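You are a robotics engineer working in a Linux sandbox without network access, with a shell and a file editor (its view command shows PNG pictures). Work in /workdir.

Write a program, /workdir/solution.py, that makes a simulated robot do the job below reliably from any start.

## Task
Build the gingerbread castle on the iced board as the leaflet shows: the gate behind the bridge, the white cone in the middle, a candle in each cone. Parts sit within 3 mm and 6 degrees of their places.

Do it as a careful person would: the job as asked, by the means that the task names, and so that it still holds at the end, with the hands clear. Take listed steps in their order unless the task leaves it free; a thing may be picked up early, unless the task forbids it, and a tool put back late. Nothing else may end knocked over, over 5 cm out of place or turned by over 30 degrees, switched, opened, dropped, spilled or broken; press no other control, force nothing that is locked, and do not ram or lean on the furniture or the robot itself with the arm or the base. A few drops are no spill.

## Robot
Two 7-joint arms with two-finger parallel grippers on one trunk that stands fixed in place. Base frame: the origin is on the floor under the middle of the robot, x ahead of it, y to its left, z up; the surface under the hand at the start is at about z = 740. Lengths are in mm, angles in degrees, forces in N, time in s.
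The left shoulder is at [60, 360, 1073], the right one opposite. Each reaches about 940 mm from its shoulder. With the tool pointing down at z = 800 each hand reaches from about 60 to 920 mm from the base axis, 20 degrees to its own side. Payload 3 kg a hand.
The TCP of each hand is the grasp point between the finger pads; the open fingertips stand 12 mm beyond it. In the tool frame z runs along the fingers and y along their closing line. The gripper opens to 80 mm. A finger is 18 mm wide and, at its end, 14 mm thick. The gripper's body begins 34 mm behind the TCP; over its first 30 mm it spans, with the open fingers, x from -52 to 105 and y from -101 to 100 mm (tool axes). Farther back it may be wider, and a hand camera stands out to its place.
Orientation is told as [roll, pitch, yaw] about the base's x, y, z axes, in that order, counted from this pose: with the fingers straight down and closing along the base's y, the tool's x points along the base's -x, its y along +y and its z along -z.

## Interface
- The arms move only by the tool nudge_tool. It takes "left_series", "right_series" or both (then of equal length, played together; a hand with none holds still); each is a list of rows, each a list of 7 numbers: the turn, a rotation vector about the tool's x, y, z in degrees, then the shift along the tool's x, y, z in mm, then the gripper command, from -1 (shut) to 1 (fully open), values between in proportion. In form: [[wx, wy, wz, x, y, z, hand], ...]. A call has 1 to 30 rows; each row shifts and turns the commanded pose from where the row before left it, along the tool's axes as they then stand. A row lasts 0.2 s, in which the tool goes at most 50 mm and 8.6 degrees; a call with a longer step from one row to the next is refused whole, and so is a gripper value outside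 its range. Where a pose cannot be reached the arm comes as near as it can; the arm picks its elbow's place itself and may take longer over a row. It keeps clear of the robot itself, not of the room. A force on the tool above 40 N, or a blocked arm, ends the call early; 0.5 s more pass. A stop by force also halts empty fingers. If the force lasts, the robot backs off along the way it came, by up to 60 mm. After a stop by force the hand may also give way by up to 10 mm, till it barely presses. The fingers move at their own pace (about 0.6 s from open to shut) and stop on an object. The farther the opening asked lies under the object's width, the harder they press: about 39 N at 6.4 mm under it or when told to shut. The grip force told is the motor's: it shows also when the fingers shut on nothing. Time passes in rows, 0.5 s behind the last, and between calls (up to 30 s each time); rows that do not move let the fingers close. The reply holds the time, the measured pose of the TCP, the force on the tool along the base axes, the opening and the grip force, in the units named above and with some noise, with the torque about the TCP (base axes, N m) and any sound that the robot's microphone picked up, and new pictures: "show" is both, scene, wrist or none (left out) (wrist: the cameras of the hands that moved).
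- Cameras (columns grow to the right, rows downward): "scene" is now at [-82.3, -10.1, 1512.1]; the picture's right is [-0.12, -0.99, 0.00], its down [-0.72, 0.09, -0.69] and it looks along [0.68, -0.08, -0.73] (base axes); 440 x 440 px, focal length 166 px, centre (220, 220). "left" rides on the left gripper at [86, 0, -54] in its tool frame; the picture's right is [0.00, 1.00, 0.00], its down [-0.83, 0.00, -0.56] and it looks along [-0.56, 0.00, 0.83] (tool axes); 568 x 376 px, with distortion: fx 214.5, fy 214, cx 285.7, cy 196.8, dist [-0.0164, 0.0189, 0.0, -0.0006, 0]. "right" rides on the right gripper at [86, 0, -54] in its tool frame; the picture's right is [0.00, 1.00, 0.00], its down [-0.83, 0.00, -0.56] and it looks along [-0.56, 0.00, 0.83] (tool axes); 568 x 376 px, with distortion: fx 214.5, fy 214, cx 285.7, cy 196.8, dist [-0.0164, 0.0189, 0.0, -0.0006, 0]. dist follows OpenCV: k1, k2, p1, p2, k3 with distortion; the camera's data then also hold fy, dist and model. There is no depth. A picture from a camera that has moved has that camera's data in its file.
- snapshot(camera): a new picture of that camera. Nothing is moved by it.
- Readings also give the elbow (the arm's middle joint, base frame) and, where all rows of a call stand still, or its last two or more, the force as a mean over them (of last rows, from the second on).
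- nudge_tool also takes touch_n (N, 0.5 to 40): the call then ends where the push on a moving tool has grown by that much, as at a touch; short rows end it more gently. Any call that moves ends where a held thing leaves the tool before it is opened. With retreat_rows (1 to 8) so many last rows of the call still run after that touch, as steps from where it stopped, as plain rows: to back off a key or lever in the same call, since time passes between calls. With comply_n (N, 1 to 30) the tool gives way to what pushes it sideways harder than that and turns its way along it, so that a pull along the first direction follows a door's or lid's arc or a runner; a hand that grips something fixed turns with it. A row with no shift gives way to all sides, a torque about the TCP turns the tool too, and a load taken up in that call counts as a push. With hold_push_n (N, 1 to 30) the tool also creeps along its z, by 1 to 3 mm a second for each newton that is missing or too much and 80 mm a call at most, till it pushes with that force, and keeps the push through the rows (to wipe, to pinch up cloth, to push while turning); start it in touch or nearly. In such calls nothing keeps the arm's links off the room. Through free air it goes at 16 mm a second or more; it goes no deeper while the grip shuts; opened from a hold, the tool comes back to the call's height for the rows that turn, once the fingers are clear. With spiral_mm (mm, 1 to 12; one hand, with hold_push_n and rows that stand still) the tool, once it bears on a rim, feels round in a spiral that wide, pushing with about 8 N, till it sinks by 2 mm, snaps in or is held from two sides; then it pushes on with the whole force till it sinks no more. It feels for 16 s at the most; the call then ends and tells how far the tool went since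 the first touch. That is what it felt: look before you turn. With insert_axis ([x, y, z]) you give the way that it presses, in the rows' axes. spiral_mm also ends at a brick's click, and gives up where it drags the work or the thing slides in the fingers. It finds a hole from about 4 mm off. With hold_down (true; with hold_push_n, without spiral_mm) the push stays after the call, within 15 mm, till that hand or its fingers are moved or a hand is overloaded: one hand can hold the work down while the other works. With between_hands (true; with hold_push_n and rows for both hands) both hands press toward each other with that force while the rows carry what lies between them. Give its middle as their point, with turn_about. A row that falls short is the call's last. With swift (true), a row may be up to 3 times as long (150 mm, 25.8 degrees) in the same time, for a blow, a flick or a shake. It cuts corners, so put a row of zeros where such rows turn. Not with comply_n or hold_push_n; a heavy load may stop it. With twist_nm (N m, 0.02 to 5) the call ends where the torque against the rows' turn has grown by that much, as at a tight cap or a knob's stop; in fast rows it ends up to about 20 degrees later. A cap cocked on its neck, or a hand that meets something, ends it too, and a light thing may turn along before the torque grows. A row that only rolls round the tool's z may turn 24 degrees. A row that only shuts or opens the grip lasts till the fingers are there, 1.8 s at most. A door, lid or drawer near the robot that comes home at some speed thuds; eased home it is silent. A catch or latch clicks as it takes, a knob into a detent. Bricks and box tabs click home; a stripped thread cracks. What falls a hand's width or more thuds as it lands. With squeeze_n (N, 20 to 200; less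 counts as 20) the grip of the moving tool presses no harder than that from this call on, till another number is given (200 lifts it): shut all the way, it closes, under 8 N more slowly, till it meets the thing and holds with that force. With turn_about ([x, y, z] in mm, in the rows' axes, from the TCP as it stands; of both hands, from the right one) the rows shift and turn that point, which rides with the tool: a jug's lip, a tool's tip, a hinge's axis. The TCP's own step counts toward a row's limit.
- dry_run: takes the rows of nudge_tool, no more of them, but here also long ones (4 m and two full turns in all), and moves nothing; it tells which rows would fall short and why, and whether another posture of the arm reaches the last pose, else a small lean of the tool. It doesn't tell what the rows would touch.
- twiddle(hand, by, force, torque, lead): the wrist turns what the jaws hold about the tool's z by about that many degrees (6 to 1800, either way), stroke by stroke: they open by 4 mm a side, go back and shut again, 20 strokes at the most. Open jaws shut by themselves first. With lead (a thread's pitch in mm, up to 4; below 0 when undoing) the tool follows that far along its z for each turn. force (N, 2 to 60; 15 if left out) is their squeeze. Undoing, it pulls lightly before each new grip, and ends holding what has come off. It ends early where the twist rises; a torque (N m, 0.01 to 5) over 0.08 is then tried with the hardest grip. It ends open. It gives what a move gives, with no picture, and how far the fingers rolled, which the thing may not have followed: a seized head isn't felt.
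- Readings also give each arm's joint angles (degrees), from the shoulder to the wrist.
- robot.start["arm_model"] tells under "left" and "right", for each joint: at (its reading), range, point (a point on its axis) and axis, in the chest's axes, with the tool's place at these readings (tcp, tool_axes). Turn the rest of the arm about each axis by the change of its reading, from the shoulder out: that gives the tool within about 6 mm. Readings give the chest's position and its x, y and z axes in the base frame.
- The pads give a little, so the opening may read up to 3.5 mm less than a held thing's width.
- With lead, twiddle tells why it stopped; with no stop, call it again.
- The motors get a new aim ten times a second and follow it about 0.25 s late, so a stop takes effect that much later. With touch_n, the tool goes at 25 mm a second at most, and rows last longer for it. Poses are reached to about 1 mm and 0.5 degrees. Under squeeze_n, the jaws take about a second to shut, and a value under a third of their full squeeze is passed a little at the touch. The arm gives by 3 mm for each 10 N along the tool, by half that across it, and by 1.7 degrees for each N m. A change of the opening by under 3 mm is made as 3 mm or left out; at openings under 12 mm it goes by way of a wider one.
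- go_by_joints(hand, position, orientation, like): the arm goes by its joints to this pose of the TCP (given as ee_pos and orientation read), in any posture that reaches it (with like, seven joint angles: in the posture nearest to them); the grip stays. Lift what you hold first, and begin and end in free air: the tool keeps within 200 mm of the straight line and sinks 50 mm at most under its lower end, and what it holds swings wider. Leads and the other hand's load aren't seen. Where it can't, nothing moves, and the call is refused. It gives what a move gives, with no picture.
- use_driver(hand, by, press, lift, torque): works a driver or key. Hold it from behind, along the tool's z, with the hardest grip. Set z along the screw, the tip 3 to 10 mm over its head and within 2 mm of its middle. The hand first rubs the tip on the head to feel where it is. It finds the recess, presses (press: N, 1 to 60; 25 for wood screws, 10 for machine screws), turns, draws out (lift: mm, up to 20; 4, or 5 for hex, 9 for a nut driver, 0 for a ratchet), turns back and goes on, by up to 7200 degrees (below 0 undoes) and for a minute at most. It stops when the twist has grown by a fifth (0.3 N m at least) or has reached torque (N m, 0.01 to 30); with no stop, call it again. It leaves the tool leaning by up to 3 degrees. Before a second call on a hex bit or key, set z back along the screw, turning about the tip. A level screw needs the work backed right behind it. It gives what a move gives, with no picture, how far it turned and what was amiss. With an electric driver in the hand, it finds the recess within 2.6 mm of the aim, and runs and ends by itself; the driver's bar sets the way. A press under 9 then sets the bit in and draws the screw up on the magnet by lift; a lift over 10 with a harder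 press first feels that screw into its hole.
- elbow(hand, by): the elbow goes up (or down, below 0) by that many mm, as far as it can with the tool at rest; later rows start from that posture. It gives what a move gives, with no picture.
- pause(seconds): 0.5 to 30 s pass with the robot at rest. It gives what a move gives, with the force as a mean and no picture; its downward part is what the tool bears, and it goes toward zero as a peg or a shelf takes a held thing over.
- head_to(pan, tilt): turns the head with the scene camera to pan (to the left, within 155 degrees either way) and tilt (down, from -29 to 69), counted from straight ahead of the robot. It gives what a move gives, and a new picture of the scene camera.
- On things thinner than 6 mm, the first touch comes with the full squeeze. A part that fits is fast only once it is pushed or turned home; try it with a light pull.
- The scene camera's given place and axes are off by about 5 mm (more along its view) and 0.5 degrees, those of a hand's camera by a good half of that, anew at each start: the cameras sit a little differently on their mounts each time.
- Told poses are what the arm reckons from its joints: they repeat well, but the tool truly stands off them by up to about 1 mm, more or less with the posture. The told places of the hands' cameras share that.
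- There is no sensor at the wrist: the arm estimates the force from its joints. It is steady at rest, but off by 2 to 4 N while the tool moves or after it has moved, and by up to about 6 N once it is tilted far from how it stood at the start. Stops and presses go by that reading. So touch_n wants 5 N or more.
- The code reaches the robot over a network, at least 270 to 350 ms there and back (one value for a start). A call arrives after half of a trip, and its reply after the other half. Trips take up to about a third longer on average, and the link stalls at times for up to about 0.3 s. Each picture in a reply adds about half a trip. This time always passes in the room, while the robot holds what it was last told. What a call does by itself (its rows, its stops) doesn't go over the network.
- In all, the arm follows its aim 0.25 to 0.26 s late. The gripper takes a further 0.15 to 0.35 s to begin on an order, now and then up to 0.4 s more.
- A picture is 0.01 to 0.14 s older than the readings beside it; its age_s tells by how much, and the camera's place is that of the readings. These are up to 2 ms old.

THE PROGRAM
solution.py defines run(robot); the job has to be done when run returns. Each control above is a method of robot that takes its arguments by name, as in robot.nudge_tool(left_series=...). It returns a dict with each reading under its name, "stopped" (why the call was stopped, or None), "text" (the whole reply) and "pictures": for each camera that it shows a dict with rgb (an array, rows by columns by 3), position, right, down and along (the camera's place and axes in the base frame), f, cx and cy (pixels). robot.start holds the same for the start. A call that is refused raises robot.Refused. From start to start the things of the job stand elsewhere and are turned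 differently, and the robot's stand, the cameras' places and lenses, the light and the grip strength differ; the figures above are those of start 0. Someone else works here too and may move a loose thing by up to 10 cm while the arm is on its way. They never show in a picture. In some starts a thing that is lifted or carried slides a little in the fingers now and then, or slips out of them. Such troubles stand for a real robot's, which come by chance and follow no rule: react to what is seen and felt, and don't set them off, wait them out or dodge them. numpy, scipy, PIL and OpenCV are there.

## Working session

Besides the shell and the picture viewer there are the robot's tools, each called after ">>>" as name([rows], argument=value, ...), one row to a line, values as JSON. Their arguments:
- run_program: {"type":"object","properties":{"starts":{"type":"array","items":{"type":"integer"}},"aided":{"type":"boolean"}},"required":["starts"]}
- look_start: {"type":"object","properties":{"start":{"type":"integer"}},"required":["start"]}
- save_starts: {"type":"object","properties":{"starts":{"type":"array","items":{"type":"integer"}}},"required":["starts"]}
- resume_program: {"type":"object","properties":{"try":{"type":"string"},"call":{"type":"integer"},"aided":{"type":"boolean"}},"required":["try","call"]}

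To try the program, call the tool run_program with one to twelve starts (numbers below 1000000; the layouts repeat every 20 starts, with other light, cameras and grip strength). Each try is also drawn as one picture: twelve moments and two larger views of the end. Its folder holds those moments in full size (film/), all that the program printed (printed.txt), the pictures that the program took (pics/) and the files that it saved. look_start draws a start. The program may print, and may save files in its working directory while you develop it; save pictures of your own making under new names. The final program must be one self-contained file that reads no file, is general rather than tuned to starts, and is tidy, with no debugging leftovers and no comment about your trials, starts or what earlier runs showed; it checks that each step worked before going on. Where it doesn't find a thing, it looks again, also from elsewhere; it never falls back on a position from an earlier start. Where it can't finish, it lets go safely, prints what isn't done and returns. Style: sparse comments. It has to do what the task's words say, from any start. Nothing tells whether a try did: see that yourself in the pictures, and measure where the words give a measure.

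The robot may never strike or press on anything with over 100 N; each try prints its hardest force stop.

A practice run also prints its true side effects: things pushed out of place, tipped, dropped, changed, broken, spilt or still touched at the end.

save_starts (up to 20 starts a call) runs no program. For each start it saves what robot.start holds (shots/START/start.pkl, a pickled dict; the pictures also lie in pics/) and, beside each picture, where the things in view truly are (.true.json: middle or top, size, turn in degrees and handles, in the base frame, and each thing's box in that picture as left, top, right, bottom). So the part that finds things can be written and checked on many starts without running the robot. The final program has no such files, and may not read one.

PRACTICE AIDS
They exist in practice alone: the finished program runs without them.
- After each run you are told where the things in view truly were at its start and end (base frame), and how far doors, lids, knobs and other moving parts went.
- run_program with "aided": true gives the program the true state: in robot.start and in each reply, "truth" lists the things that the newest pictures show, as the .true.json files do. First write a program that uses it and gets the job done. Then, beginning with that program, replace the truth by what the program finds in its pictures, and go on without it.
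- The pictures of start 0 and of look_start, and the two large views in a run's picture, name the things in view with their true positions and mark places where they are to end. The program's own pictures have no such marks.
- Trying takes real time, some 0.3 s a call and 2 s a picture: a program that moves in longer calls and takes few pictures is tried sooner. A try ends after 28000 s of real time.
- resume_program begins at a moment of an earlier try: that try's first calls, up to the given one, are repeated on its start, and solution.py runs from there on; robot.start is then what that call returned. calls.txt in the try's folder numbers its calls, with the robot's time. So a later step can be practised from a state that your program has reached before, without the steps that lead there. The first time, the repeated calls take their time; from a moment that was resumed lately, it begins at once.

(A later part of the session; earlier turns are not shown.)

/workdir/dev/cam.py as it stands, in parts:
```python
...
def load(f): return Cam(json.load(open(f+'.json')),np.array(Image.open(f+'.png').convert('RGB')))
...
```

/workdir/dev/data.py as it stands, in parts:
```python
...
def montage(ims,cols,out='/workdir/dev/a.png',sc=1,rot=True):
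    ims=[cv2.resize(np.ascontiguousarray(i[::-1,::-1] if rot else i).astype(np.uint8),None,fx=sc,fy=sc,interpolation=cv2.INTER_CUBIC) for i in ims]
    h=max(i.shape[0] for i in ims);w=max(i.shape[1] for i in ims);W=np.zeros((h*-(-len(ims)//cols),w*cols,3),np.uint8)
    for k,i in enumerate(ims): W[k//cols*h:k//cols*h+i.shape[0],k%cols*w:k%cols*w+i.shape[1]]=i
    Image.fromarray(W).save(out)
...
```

View /workdir/dev/a1.png

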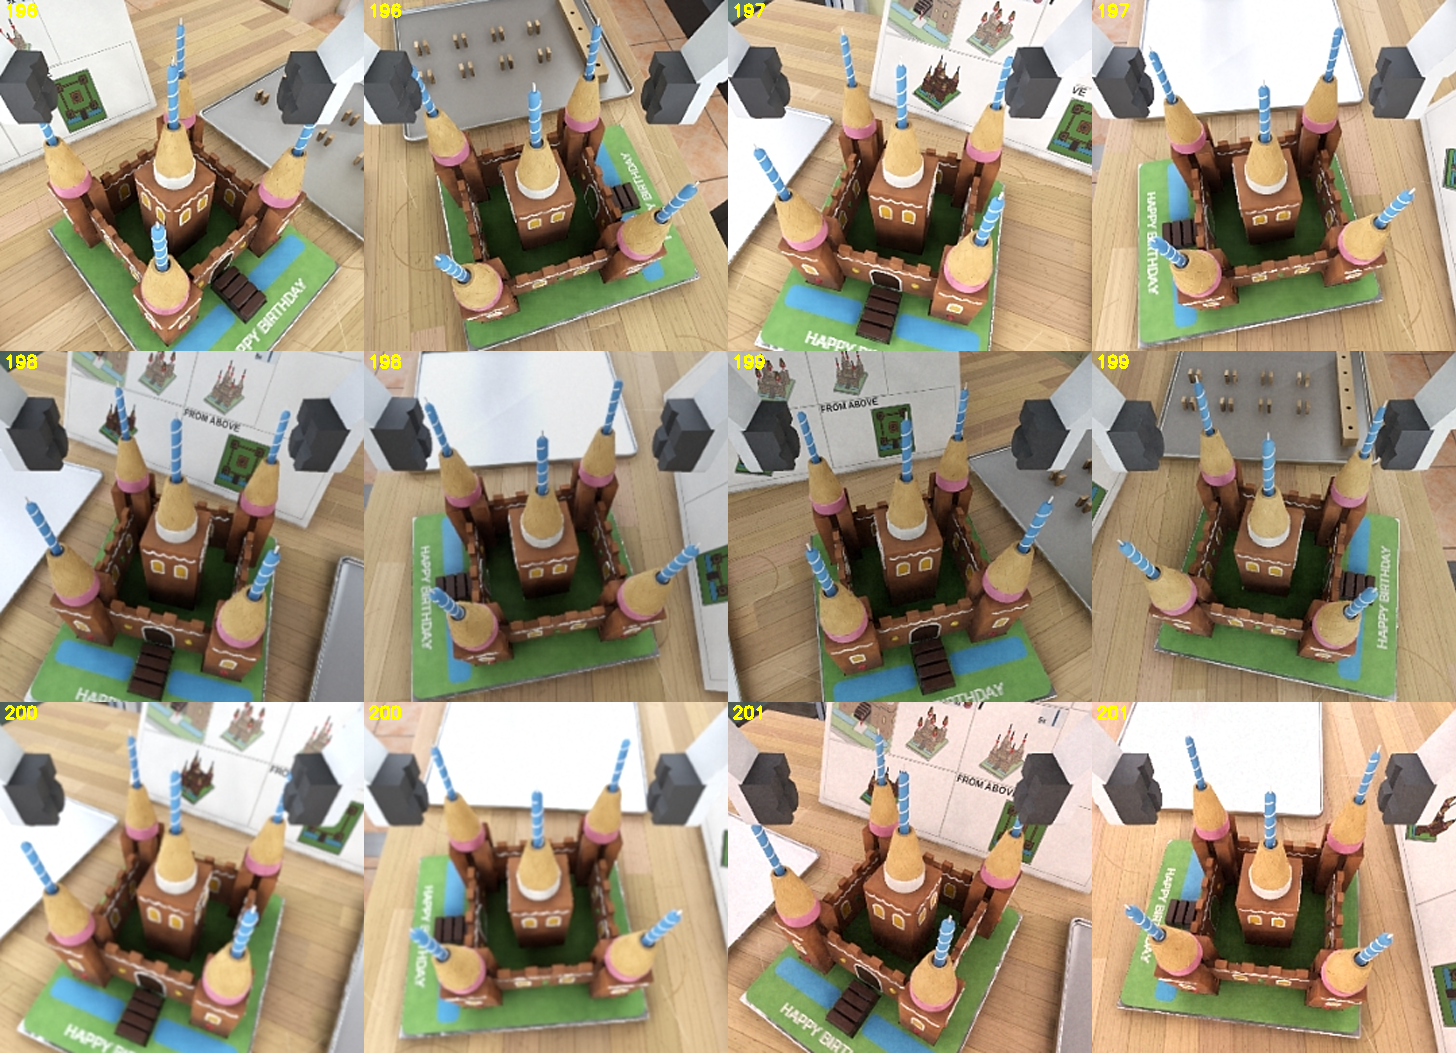

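View /workdir/dev/a2.png

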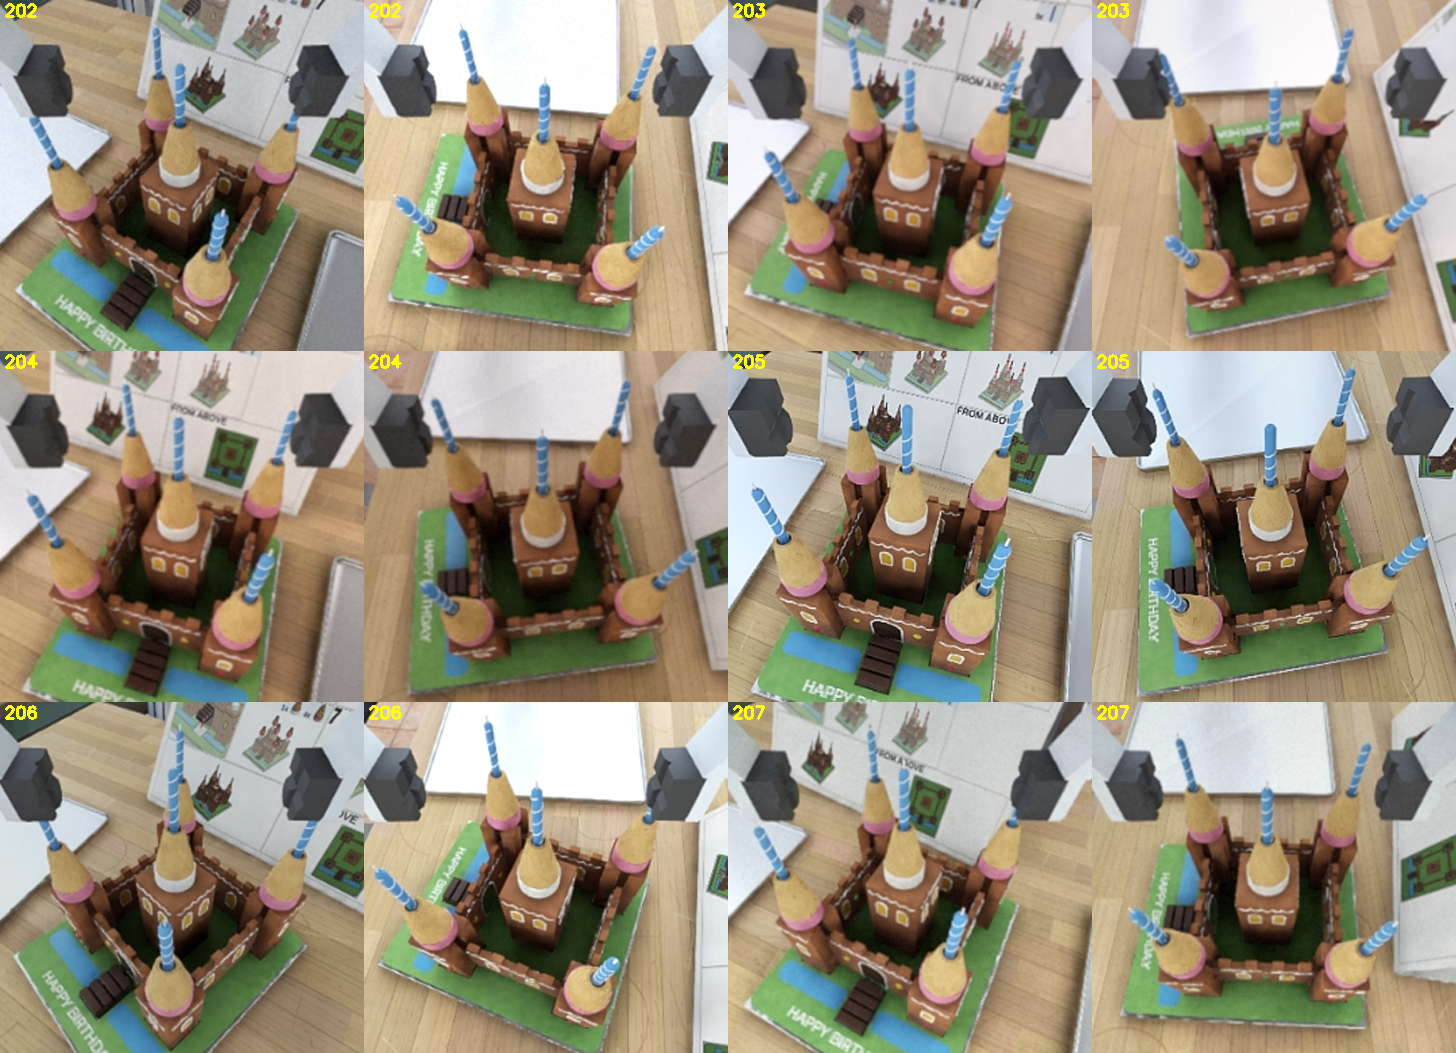

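```bash
cd /workdir && python3 - <<'EOF'
exec(open('/workdir/dev/data.py').read())
import json
F=sorted(glob.glob('runs/036_start205/pics/*.png'))
for f in F[-36:]:
    j=json.load(open(f[:-4]+'.json'));print(f.split('/')[-1],j['position'],np.round(j['along'],2))
EOF
```

```text
461_right.png [444.8, -416.1, 886.2] [ 0.4   0.4  -0.83]
463_right.png [445.1, -415.6, 832.4] [ 0.4   0.39 -0.83]
468_right.png [545.5, -273.1, 1031.3] [ 0.23  0.51 -0.83]
471_right.png [546.1, -273.0, 987.8] [ 0.22  0.51 -0.83]
478_right.png [547.3, -274.0, 1015.3] [ 0.23  0.51 -0.83]
482_right.png [445.3, -454.1, 886.3] [ 0.4   0.4  -0.83]
484_right.png [445.6, -456.4, 831.4] [ 0.39  0.4  -0.83]
490_right.png [555.5, -156.3, 1052.8] [ 0.09  0.55 -0.83]
493_right.png [556.7, -156.0, 985.9] [ 0.08  0.56 -0.83]
499_right.png [554.4, -156.3, 1015.3] [ 0.09  0.55 -0.83]
505_right.png [447.0, -495.4, 886.7] [ 0.39  0.4  -0.83]
507_right.png [446.2, -495.7, 831.2] [ 0.4   0.4  -0.83]
512_right.png [669.9, -260.8, 1052.9] [ 0.23  0.52 -0.83]
515_right.png [668.6, -259.7, 986.5] [ 0.23  0.52 -0.82]
521_right.png [669.2, -259.8, 1016.2] [ 0.23  0.52 -0.83]
525_right.png [448.0, -535.9, 887.1] [ 0.4   0.4  -0.83]
527_right.png [448.1, -535.3, 831.8] [ 0.4   0.4  -0.83]
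534_right.png [318.4, -426.2, 1000.1] [ 0.61 -0.16 -0.78]
536_right.png [459.2, -523.9, 1040.2] [ 0.17  0.17 -0.97]
538_right.png [476.0, -360.9, 1024.3] [ 0.11 -0.39 -0.91]
541_right.png [435.0, -556.9, 886.0] [ 0.49  0.28 -0.83]
543_right.png [435.6, -558.5, 831.6] [ 0.48  0.29 -0.83]
549_right.png [656.8, -136.9, 1054.2] [ 0.23  0.51 -0.83]
552_right.png [656.3, -136.3, 986.4] [ 0.23  0.51 -0.83]
559_right.png [656.0, -136.7, 1016.1] [ 0.23  0.51 -0.83]
564_right.png [502.7, -383.3, 835.2] [ 0.32 -0.47 -0.82]
571_right.png [628.1, -567.0, 837.0] [-0.32  0.46 -0.83]
573_right.png [627.0, -568.0, 815.4] [-0.31  0.46 -0.83]
580_right.png [394.1, -106.0, 1000.9] [ 0.54  0.76 -0.35]
583_left.png [445.9, 52.2, 1139.1] [ 0.29 -0.29 -0.91]
590_left.png [626.9, -28.1, 1019.2] [ 0.08 -0.81 -0.58]
593_left.png [626.7, -28.4, 972.6] [ 0.09 -0.81 -0.58]
599_left.png [626.8, -28.7, 1001.9] [ 0.08 -0.81 -0.58]
603_right.png [495.6, -183.0, 1038.0] [ 0.52  0.21 -0.83]
605_right.png [630.4, -237.5, 1055.9] [ 0.02  0.41 -0.91]
608_right.png [555.3, -51.7, 1055.4] [ 0.3  -0.28 -0.91]
```

```bash
cd /workdir && python3 - <<'EOF'
exec(open('/workdir/dev/data.py').read())
ims=[]
for n in ('534_right','536_right','538_right','564_right','571_right','573_right','580_right','583_left','599_left'):
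    im=np.array(Image.open(f'runs/036_start205/pics/{n}.png').convert('RGB'))[::-1,::-1].copy();cv2.putText(im,n,(4,16),0,.55,(255,255,0),2);ims.append(im)
montage(ims,3,rot=False)
EOF
```

```text
(no output)
```

View /workdir/dev/a.png

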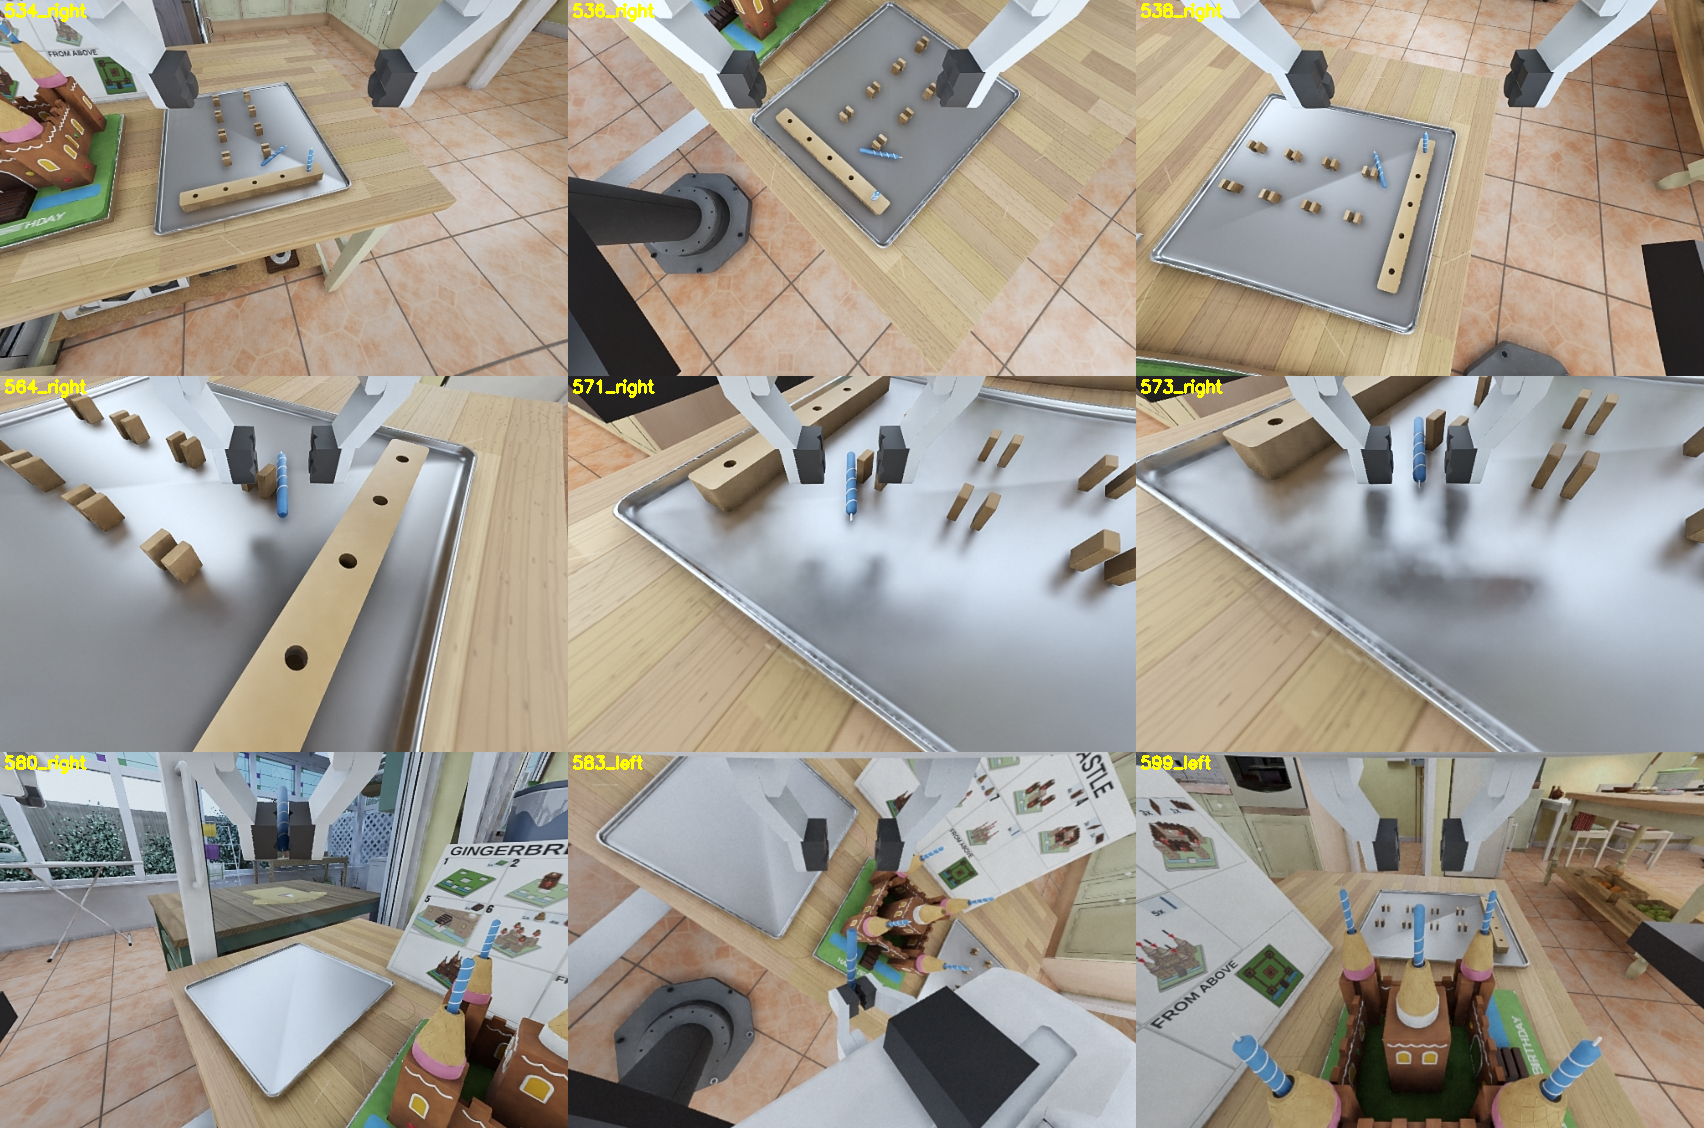

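```bash
cd /workdir && ls && ls src dev && wc -l src/*.py && cat src/45_find.py
```

```text
dev
final_v12.py
mk.sh
pics
runs
shots
solution.py
src
src_v10
src_v11
src_v12
src_v7
src_v8
src_v9
start0
dev:
a.png
a1.png
a2.png
b.png
cal_cam.npy
cal_tcp.npy
calib0.py
calib1.py
cam.py
cand.py
col.py
data.py
dims.py
drop.py
drops.py
e.py
e1.py
e2.py
e3.py
e4.py
e5.py
e6.py
ed.py
elbow_exp.py
err.py
fin.py
fin2.py
glob.py.txt
hook.py
insp.py
lc.py
lib0.py
m.png
m0.pkl
mc.py
mcl.py
mcl2.py
mct.py
mct2.py
meas.py
moved.py
o.txt
o1.txt
o2.txt
ph.py
plansim.py
r1.py
r2.py
r3.py
r4.py
r5.py
resume.py
rows.pkl
show.py
slid.py
sol026.py
solution_018.py
stress.py
sw.py
t.py
t2.py
t3.py
t4.py
t5.py
t6.py
t7.py
t8.py
tab.py
tl.py
tl2.py
ts.py
v.py

src:
10_base.py
20_shapes.py
30_view.py
40_fit.py
45_find.py
50_arm.py
60_plan.py
65_scene.py
70_build.py
  103 src/10_base.py
  193 src/20_shapes.py
  119 src/30_view.py
  104 src/40_fit.py
  253 src/45_find.py
  132 src/50_arm.py
  173 src/60_plan.py
  344 src/65_scene.py
  412 src/70_build.py
 1833 total


# ---------------------------------------------------------------- finding things

class Thing:
    def __init__(self, kind, pose):
        self.kind, self.pose, self.place = kind, pose, None

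    @property
    def shape(self):
        return SHAPES[self.kind]

    @property
    def body(self):
        return self.shape, self.pose

    @property
    def middle(self):
        return apply(self.pose, self.shape.middle)

    @property
    def top(self):
        return apply(self.pose, self.shape.corners)[:, 2].max()

    @property
    def foot(self):
        return apply(self.pose, self.shape.corners)[:, 2].min()

    @property
    def lying(self):
        return tilt(self.pose) > LYING

    @property
    def level(self):
        """An upright frame on the thing; if it lies, in its middle and with x along it."""
        return frame(self.middle, heading(self.pose[:3, 2])) if self.lying else self.pose


def end_for_end(kind, pose):
    return pose @ frame(UP * SHAPES[kind].solids[0].corners[:, 2].max(), roll=180)


def grid(centre, half, step):
    ticks = np.arange(-half, half + 1e-6, step)
    x, y = np.meshgrid(centre[0] + ticks, centre[1] + ticks, indexing="ij")
    return np.stack([x, y, np.zeros_like(x)], -1)


def correlate(image, kernel):
    return cv2.filter2D(np.float32(image), -1, np.float32(kernel), borderType=cv2.BORDER_CONSTANT)


def spot_board(view, centre, half, others=()):
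    """The board's rough pose and how well (up to 1) the icing's colours agree with it."""
    points, step = grid(centre, half, 4) + UP * ICING, 4
    pixels = view.project(points)
    seen = view.inside(pixels) * (1 - lookup(np.float32(view.blind(others)), pixels))
    green, blue = (seen * (2 * lookup(view.maps[c], pixels) - 1) for c in ("green", "blue"))
    best = (None, -1)
    for yaw in range(0, 360, 4):
        local = apply(frame(BOARD_MIDDLE, -yaw), grid((0, 0), 168, step))

        def within(patches, more=0):
            return np.any([(abs(local - at)[..., :2] - more < (w / 2, d / 2)).all(-1) for w, d, at in patches], 0)
        moat, plate = within(MOATS), [(200, 236, BOARD_MIDDLE)]
        icing = within(plate) & ~within(POCKETS) & ~moat
        bare = within(plate, 12) & ~icing
        score = 0.4 * correlate(green, icing / icing.sum() - bare / bare.sum())
        score += 0.2 * correlate(blue, moat / moat.sum())
        at = np.unravel_index(score.argmax(), score.shape)
        if score[at] > best[1]:
            best = frame(points[at], yaw) @ frame(-BOARD_MIDDLE), score[at]
    return best


def spot_tray(views, centre, others):
    """The pose of the grey tray nearest to centre, and how well (up to 1) it stands out from the warm table."""
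    points = grid(centre, 270, 3) + UP * (TABLE + 7)
    warmth, seen = np.sum([lookup(v.warmth(others), v.project(points)) for v in views], 0).transpose(2, 0, 1)
    warmth = (2 * warmth - seen) / (seen + 0.1)
    best = (None, -1)
    for yaw in np.arange(-90, 90, 1.5):
        out = (abs(apply(frame(yaw=-yaw), grid((0, 0), 228, 3))[..., :2]) - TRAY_SIZE / 2).max(-1)
        band = np.sign(out) * (abs(out) < 12)
        score = correlate(warmth, band / abs(band).sum())
        at = np.unravel_index(score.argmax(), score.shape)
        if score[at] > best[1]:
            best = frame((*points[at][:2], TABLE), yaw), score[at]
    return best


def find_border(views, origin, yaws, ahead, across):
    """The frame on the middle of a straight stretch, 420 long, where the table's warm colour ends.

    It is sought ahead of origin in the directions yaws; where none shows, it is taken to be as near as can be.
    """
    mesh = np.stack(np.broadcast_arrays(np.arange(*ahead, 3.0)[:, None], np.arange(*across, 10.0), 0), -1)
    maps = [v.warmth([]) for v in views]
    best = frame((*origin[:2], TABLE), np.mean(yaws)) @ frame(mesh[0].mean(0)), 0.12
    for yaw in yaws:
        axes = frame((*origin[:2], TABLE), yaw)
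        warmth, seen = np.moveaxis([lookup(m, v.project(apply(axes, mesh))) for m, v in zip(maps, views)], -1, 0)
        seen = (seen[:, :-4] > 0.9) & (seen[:, 4:] > 0.9)
        drop, count = (ndimage.uniform_filter1d(1.0 * a.sum(0), 42, mode="constant")
                       for a in ((warmth[:, :-4] - warmth[:, 4:]) * seen, seen))
        clear = drop / (count + 0.7)
        i, j = np.unravel_index(clear.argmax(), clear.shape)
        if clear[i, j] > best[1]:
            best = axes @ frame(mesh[i + 2, j]), clear[i, j]
    return best[0]


class Room:
    """What the hands keep off: the door along the table's left edge, its handle, and the leaflet."""
    WRIST = np.c_[circle(70, 12), np.full(12, -200)]
    OUTLINE = np.vstack([hand_shape(80).edges[::4, 0], hand_shape(80).corners, WRIST])

    def __init__(self, views, centre):
        self.edge = find_border(views, centre, [90], (460, 800), (-420, 0))[1, 3]
        self.handle = centre[0] - 60
        self.leaflet = inverse(find_border(views, centre, range(-16, 17, 2), (140, 420), (-330, 330)))

    def home(self, side):
        return np.array([335, min(370 * side, self.edge - 150), 1050])

    def from_leaflet(self, points):
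        x, y, z = apply(self.leaflet, points).T
        return np.maximum(0.58 * z - x, abs(y) - 235).min()

    def gap(self, tool):
        points = apply(tool, self.OUTLINE)
        door = self.edge + np.where(points[:, 0] < self.handle, -18, 30) - points[:, 1]
        return min(door.min(), self.from_leaflet(points))


def shading(views, pose, normal, spots, beside, others):
    """How much brighter a face is at spots than beside them, weighted by how well it shows."""
    total = 0.0
    spots, beside = apply(pose, spots), apply(pose, beside)
    for view in views:
        ray = view.eye - spots.mean(0)
        size = ray @ pose[:3, :3] @ normal * view.focal[0] / (ray @ ray)
        seen = view.sees(spots, [*view.hand, *others]) & view.sees(beside, [*view.hand, *others])
        if size > 0.1 and seen.any():
            a, b = (lookup(view.rgb, view.project(p[seen])).mean() + 5 for p in (spots, beside))
            total += size * seen.mean() * (a - b) / (a + b)
    return total


def presence(views, shape, pose, others):
    """The share of a shape's area in the views that has its colour, and that area in pixels."""
    solid, total, area = shape.solids[0], 0.0, 0.0
    points = apply(pose, solid.inner)
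    for view in views:
        seen = view.sees(points, others, 8)
        for hand, tool in view.hand:
            seen[seen] = ~hand.hides(tool, view.eye, points[seen], 3.0)
        scale = view.focal[0] / np.linalg.norm(points.mean(0) - view.eye)
        size = solid.radius * solid.girth * scale ** 2 / len(points)
        total += size * lookup(view.filled(solid.colour), view.project(points[seen])).sum()
        area += size * seen.sum()
    return total / (area + 1e-6), area


def face_points(xs, y, zs):
    return np.array([(x, y, z) for x in xs for z in zs], float)


def identify(views, kind, pose, others):
    """What the marks on a thing say: its kind, its pose with the grooves to +x and +y, and if that is sure."""
    if kind == "tower":
        spots, beside = face_points((-2, 2), 18, range(44, 59, 2)), face_points((-12, 12), 18, range(44, 59, 2))
        faces = [pose @ frame(yaw=yaw) for yaw in range(0, 360, 90)]
        bright = np.array([shading(views, face, (0, 1, 0), spots, beside, others) for face in faces])
        bright = bright[2:] - bright[:2]
        if bright[0] < 0:
            pose = pose @ frame(yaw=180)
        if bright[0] * bright[1] > 0:
            pose = pose @ frame(yaw=90)
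        return kind, pose, abs(bright).min() > 0.03
    if kind in ("wall", "gate"):
        arch, windows = face_points((-4, 4), 3, range(20, 37, 2)), face_points((-21, 21), 3, range(24, 41, 2))
        bright = sum(shading(views, pose @ frame(yaw=yaw), (0, 1, 0), spots, windows * (1.65, 1, 1), others)
                     for spots in (arch, windows) for yaw in (0, 180))
        return "wall" if bright > 0 else "gate", pose, abs(bright) > 0.03
    if "cone" in kind:
        band, pink = apply(pose, np.c_[circle(16.2), np.full(28, 6)]), []
        for view in views:
            seen = view.sees(band, [*view.hand, *others])
            seen &= ((view.eye - band) * unit(band - band.mean(0))).sum(1) > 0.3 * np.linalg.norm(view.eye - band[0])
            pink += list(lookup(view.maps["pink"], view.project(band[seen])))
        return "pink cone" if np.sum(pink) > 0.2 * len(pink) else "white cone", pose, len(pink) > 4
    if kind == "candle" and tilt(pose) > LYING:
        def wick(end):
            spots, up = face_points((0,), 0, (58, 59, 60, 61)), end[2, :3]
            sides = [shading(views, end, up, spots, spots + s * np.cross(up, UP), others) for s in (3, -3)]
            return max(min(sides), -max(sides))
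        return kind, max((pose, end_for_end(kind, pose)), key=wick), True
    return kind, pose, True


class Search:
    """Looks for shapes in the space that all views show in the shape's colour, over the board and beside it."""
    STEP = 2.0

    def __init__(self, views, centre, board):
        self.views, self.board, self.ground = views, board, grid(centre, 220, self.STEP)
        x, y, _ = abs(apply(inverse(board), self.ground) - BOARD_MIDDLE).transpose(2, 0, 1)
        self.ground[..., 2] = np.where((x < 100) & (y < 118), ICING, TRAY)
        self.pixels = {}

    def evidence(self, colour, others):
        maps = []
        for view in self.views:
            own = cv2.erode(cv2.dilate(view.filled(colour), np.ones((7, 7), np.uint8)), np.ones((5, 5), np.uint8))
            if colour == "crust":
                trim = np.max([view.maps[c] for c in ("white", "dark", "wafer")], 0)
                trim *= cv2.morphologyEx(own, cv2.MORPH_CLOSE, np.ones((29, 29), np.uint8))
                own = np.maximum(own, cv2.dilate(trim, np.ones((3, 3), np.uint8)))
            open_ = 1 - np.float32(view.blind(others + [(WATER, self.board)] * (colour == "blue")))
            maps.append(np.dstack([(1 - own) * open_, open_]))

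        @functools.lru_cache(None)
        def level(z):
            if z not in self.pixels:
                self.pixels[z] = [np.float32(view.project(self.ground + UP * z)) for view in self.views]
            values = np.array([lookup(m, p) for m, p in zip(maps, self.pixels[z])])
            against, count = values[..., 0], values[..., 1].sum(0)
            return (1 - against.max(0) - against.sum(0) / (count + 1e-3)) * np.minimum(count, 2) / 2
        return level

    def candidates(self, solids, rests, others):
        """Poses of a group of solids, best first; rests are its possible poses over the origin."""
        levels = [self.evidence(solid.colour, others) for solid in solids]
        middle = solids[0].middle
        radius = max(np.linalg.norm(solid.corners - middle, axis=1).max() for solid in solids)
        around = grid((0, 0), 2 * np.ceil(radius / 2) + 8, self.STEP)
        rests = [shifted(rest, -apply(rest, middle) * (1, 1, 0)) for rest in rests]
        scores = []
        for rest in rests:
            slices = []
            for solid, level in zip(solids, levels):
                heights = apply(rest, solid.corners)[:, 2]
                for z in np.unique(np.round(np.linspace(heights.min(), heights.max(), 9)[1::2] / 2) * 2):
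                    distance = solid.distance(apply(inverse(rest), around + UP * z))
                    core, halo = distance < -0.5, (distance > 2.5) & (distance < 7)
                    if core.any():
                        slices.append(correlate(level(z), core / core.sum() - 0.5 * halo / halo.sum()))
            scores.append(np.mean(slices, 0))
        best, which = np.max(scores, 0), np.argmax(scores, 0)
        peaks = np.argwhere((best == ndimage.maximum_filter(best, 9)) & (best > 0.3))
        for at in sorted(map(tuple, peaks), key=lambda at: -best[at])[:12]:
            yield shifted(rests[which[at]], self.ground[at])
```

```bash
cd /workdir && cat dev/data.py
```

```text
import sys,glob,pickle,re,numpy as np
for f in sorted(glob.glob('/workdir/src/[0-9]*.py')): exec(compile(open(f).read(),f,'exec'))
from PIL import Image
NOM=np.eye(4);NOM[:3,:3]=np.array([[0,1,0],[-.8272,0,-.562],[-.562,0,.8272]]).T;NOM[:3,3]=[86,0,-54]
KIND={'big gingerbread tower':'keep','grooved gingerbread tower':'tower','gingerbread gate panel':'gate','gingerbread window panel':'wall','chocolate bridge':'bridge','pink wafer cone':'pink cone','white wafer cone':'white cone','birthday candle':'candle','iced cake board':'board'}
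def toolof(r,h):
    a=r[h+'_orientation'];return frame(r[h+'_ee_pos'],a[2],a[1],a[0])@TOOL_DOWN
def truthof(L):
    T={}
    for l in L:
        for t in l[2].get('truth',[]): T[(t['name'],tuple(t['centre']))]=t
    out=[]
    for t in T.values():
        k=KIND[t['name']];P=frame([*t['centre'][:2],t['foot_top_z'][0]],t['yaw'])
        if k=='board': P=at_height(P,758)@frame([0,22,0])
        out.append((k,P))
    return out
def shape(k): return BOARD if k=='board' else SHAPES[k]
PAL={'green':(0,120,0),'icing':(0,110,0),'blue':(0,80,255),'crust':(255,60,0),'wafer':(220,200,0),'pink':(255,0,200),'cocoa':(0,200,200),'white':(90,90,90),'window':(0,0,255)}
def classpic(v): return np.clip(sum(v.maps[k][...,None]*np.array(c) for k,c in PAL.items()),0,255).astype(np.uint8)
def montage(ims,cols,out='/workdir/dev/a.png',sc=1,rot=True):
    ims=[cv2.resize(np.ascontiguousarray(i[::-1,::-1] if rot else i).astype(np.uint8),None,fx=sc,fy=sc,interpolation=cv2.INTER_CUBIC) for i in ims]
    h=max(i.shape[0] for i in ims);w=max(i.shape[1] for i in ims);W=np.zeros((h*-(-len(ims)//cols),w*cols,3),np.uint8)
    for k,i in enumerate(ims): W[k//cols*h:k//cols*h+i.shape[0],k%cols*w:k%cols*w+i.shape[1]]=i
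    Image.fromarray(W).save(out)
def loadrun(d): return pickle.load(open(f'/workdir/runs/{d}/log.pkl','rb'))
def viewof(l,mount=NOM,bal=NEUTRAL):
    n,c,r,last=l;tool=toolof(last,c);return View(r['pictures'][c],tool@mount,bal,tool,last[c+'_opening'])
def greenbal(vs):
    x=np.vstack([v.rgb[v.maps['icing']>.9] for v in vs]);return np.median(chroma(x),axis=1)-GREEN,np.median(x.mean(1))
np.set_printoptions(precision=2,suppress=True,linewidth=200)
def draw(v,items,S=3):
    im=cv2.resize(v.rgb.astype(np.uint8),None,fx=S,fy=S,interpolation=cv2.INTER_CUBIC)
    for i,(sh,P) in enumerate(items):
        p,n,c,s=outline(v,sh,P,v.hand+[o for j,o in enumerate(items) if j!=i]);px=v.project(p);g,cl=find_edges(v,px,n,c,2)
        for q,gg,cc in zip(px,g,cl): cv2.circle(im,tuple(((q+.5)*S-.5).round().astype(int)),1,(0,255,255) if cc>.3 and abs(gg)<.7 else (255,255,0) if cc>.3 else (255,0,255),-1)
    return im
def calibrate(L,h,T,sel=('cal',)):
    vs=[viewof(l) for l in L if l[1]==h and l[0] in sel];bal=greenbal(vs)
    for v in vs:v.set_balance(bal)
    B=[P for k,P in T if k=='board'][0]
    f=Fit(vs,[(BOARD,B)],(20,20,.3,.05,.05,5),[],reaches=(10,10,6,4,2.5,2,2),lens_sigma=(4,4,6,.7,.7,.7))
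    return f,bal,vs,B
def sub(f,a,b):
    f='/workdir/src/'+f if '/' not in f else f
    s=open(f).read();assert s.count(a)==1,(f,a,s.count(a));open(f,'w').write(s.replace(a,b))
def loadv(run,n):
    d=pickle.load(open(glob.glob(f'/workdir/runs/{run}*/v/{n:03d}.pkl')[0],'rb'))
    return View(d['pic'],d['tool']@d['mount'],d['bal'],d['tool'],d['opening']),d
def itemsof(d): return [(SHAPES[k],P) for k,P,_,_ in d['things']]+[(BOARD,d['board'])]
class _R:
    class Refused(Exception): pass
def mkbuilder(start):
    r=_R();r.start=pickle.load(open(f'/workdir/shots/{start%20}/start.pkl','rb'));b=Builder(r);b.find_board();return b
def builder(run,n):
    v,d=loadv(run,n);b=mkbuilder(int(glob.glob(f'/workdir/runs/{run}*')[0].split('start')[-1]));b.board=d['board'];b.trays=d.get('trays',[]);b.sockets=d.get('sockets',[])
    for k,P,pl,_ in d['things']:
        t=Thing(k,P);b.things.append(t)
        if pl is not None: t.place=b.places[pl];t.place.thing=t
    return b

def on_level(self, pixels, z):
    """Where the rays of these pixels meet the height z."""
    flat = (np.asarray(pixels, float) - self.centre) / self.focal
    flat = cv2.undistortPoints(flat[:, None], np.eye(3), self.dist)[:, 0]
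    ray = np.c_[flat, np.ones(len(flat))] @ self.pose[:3, :3].T
    return self.eye + ray * ((z - self.eye[2]) / np.minimum(ray[:, 2], -1e-3))[:, None]

View.on_level=on_level
```

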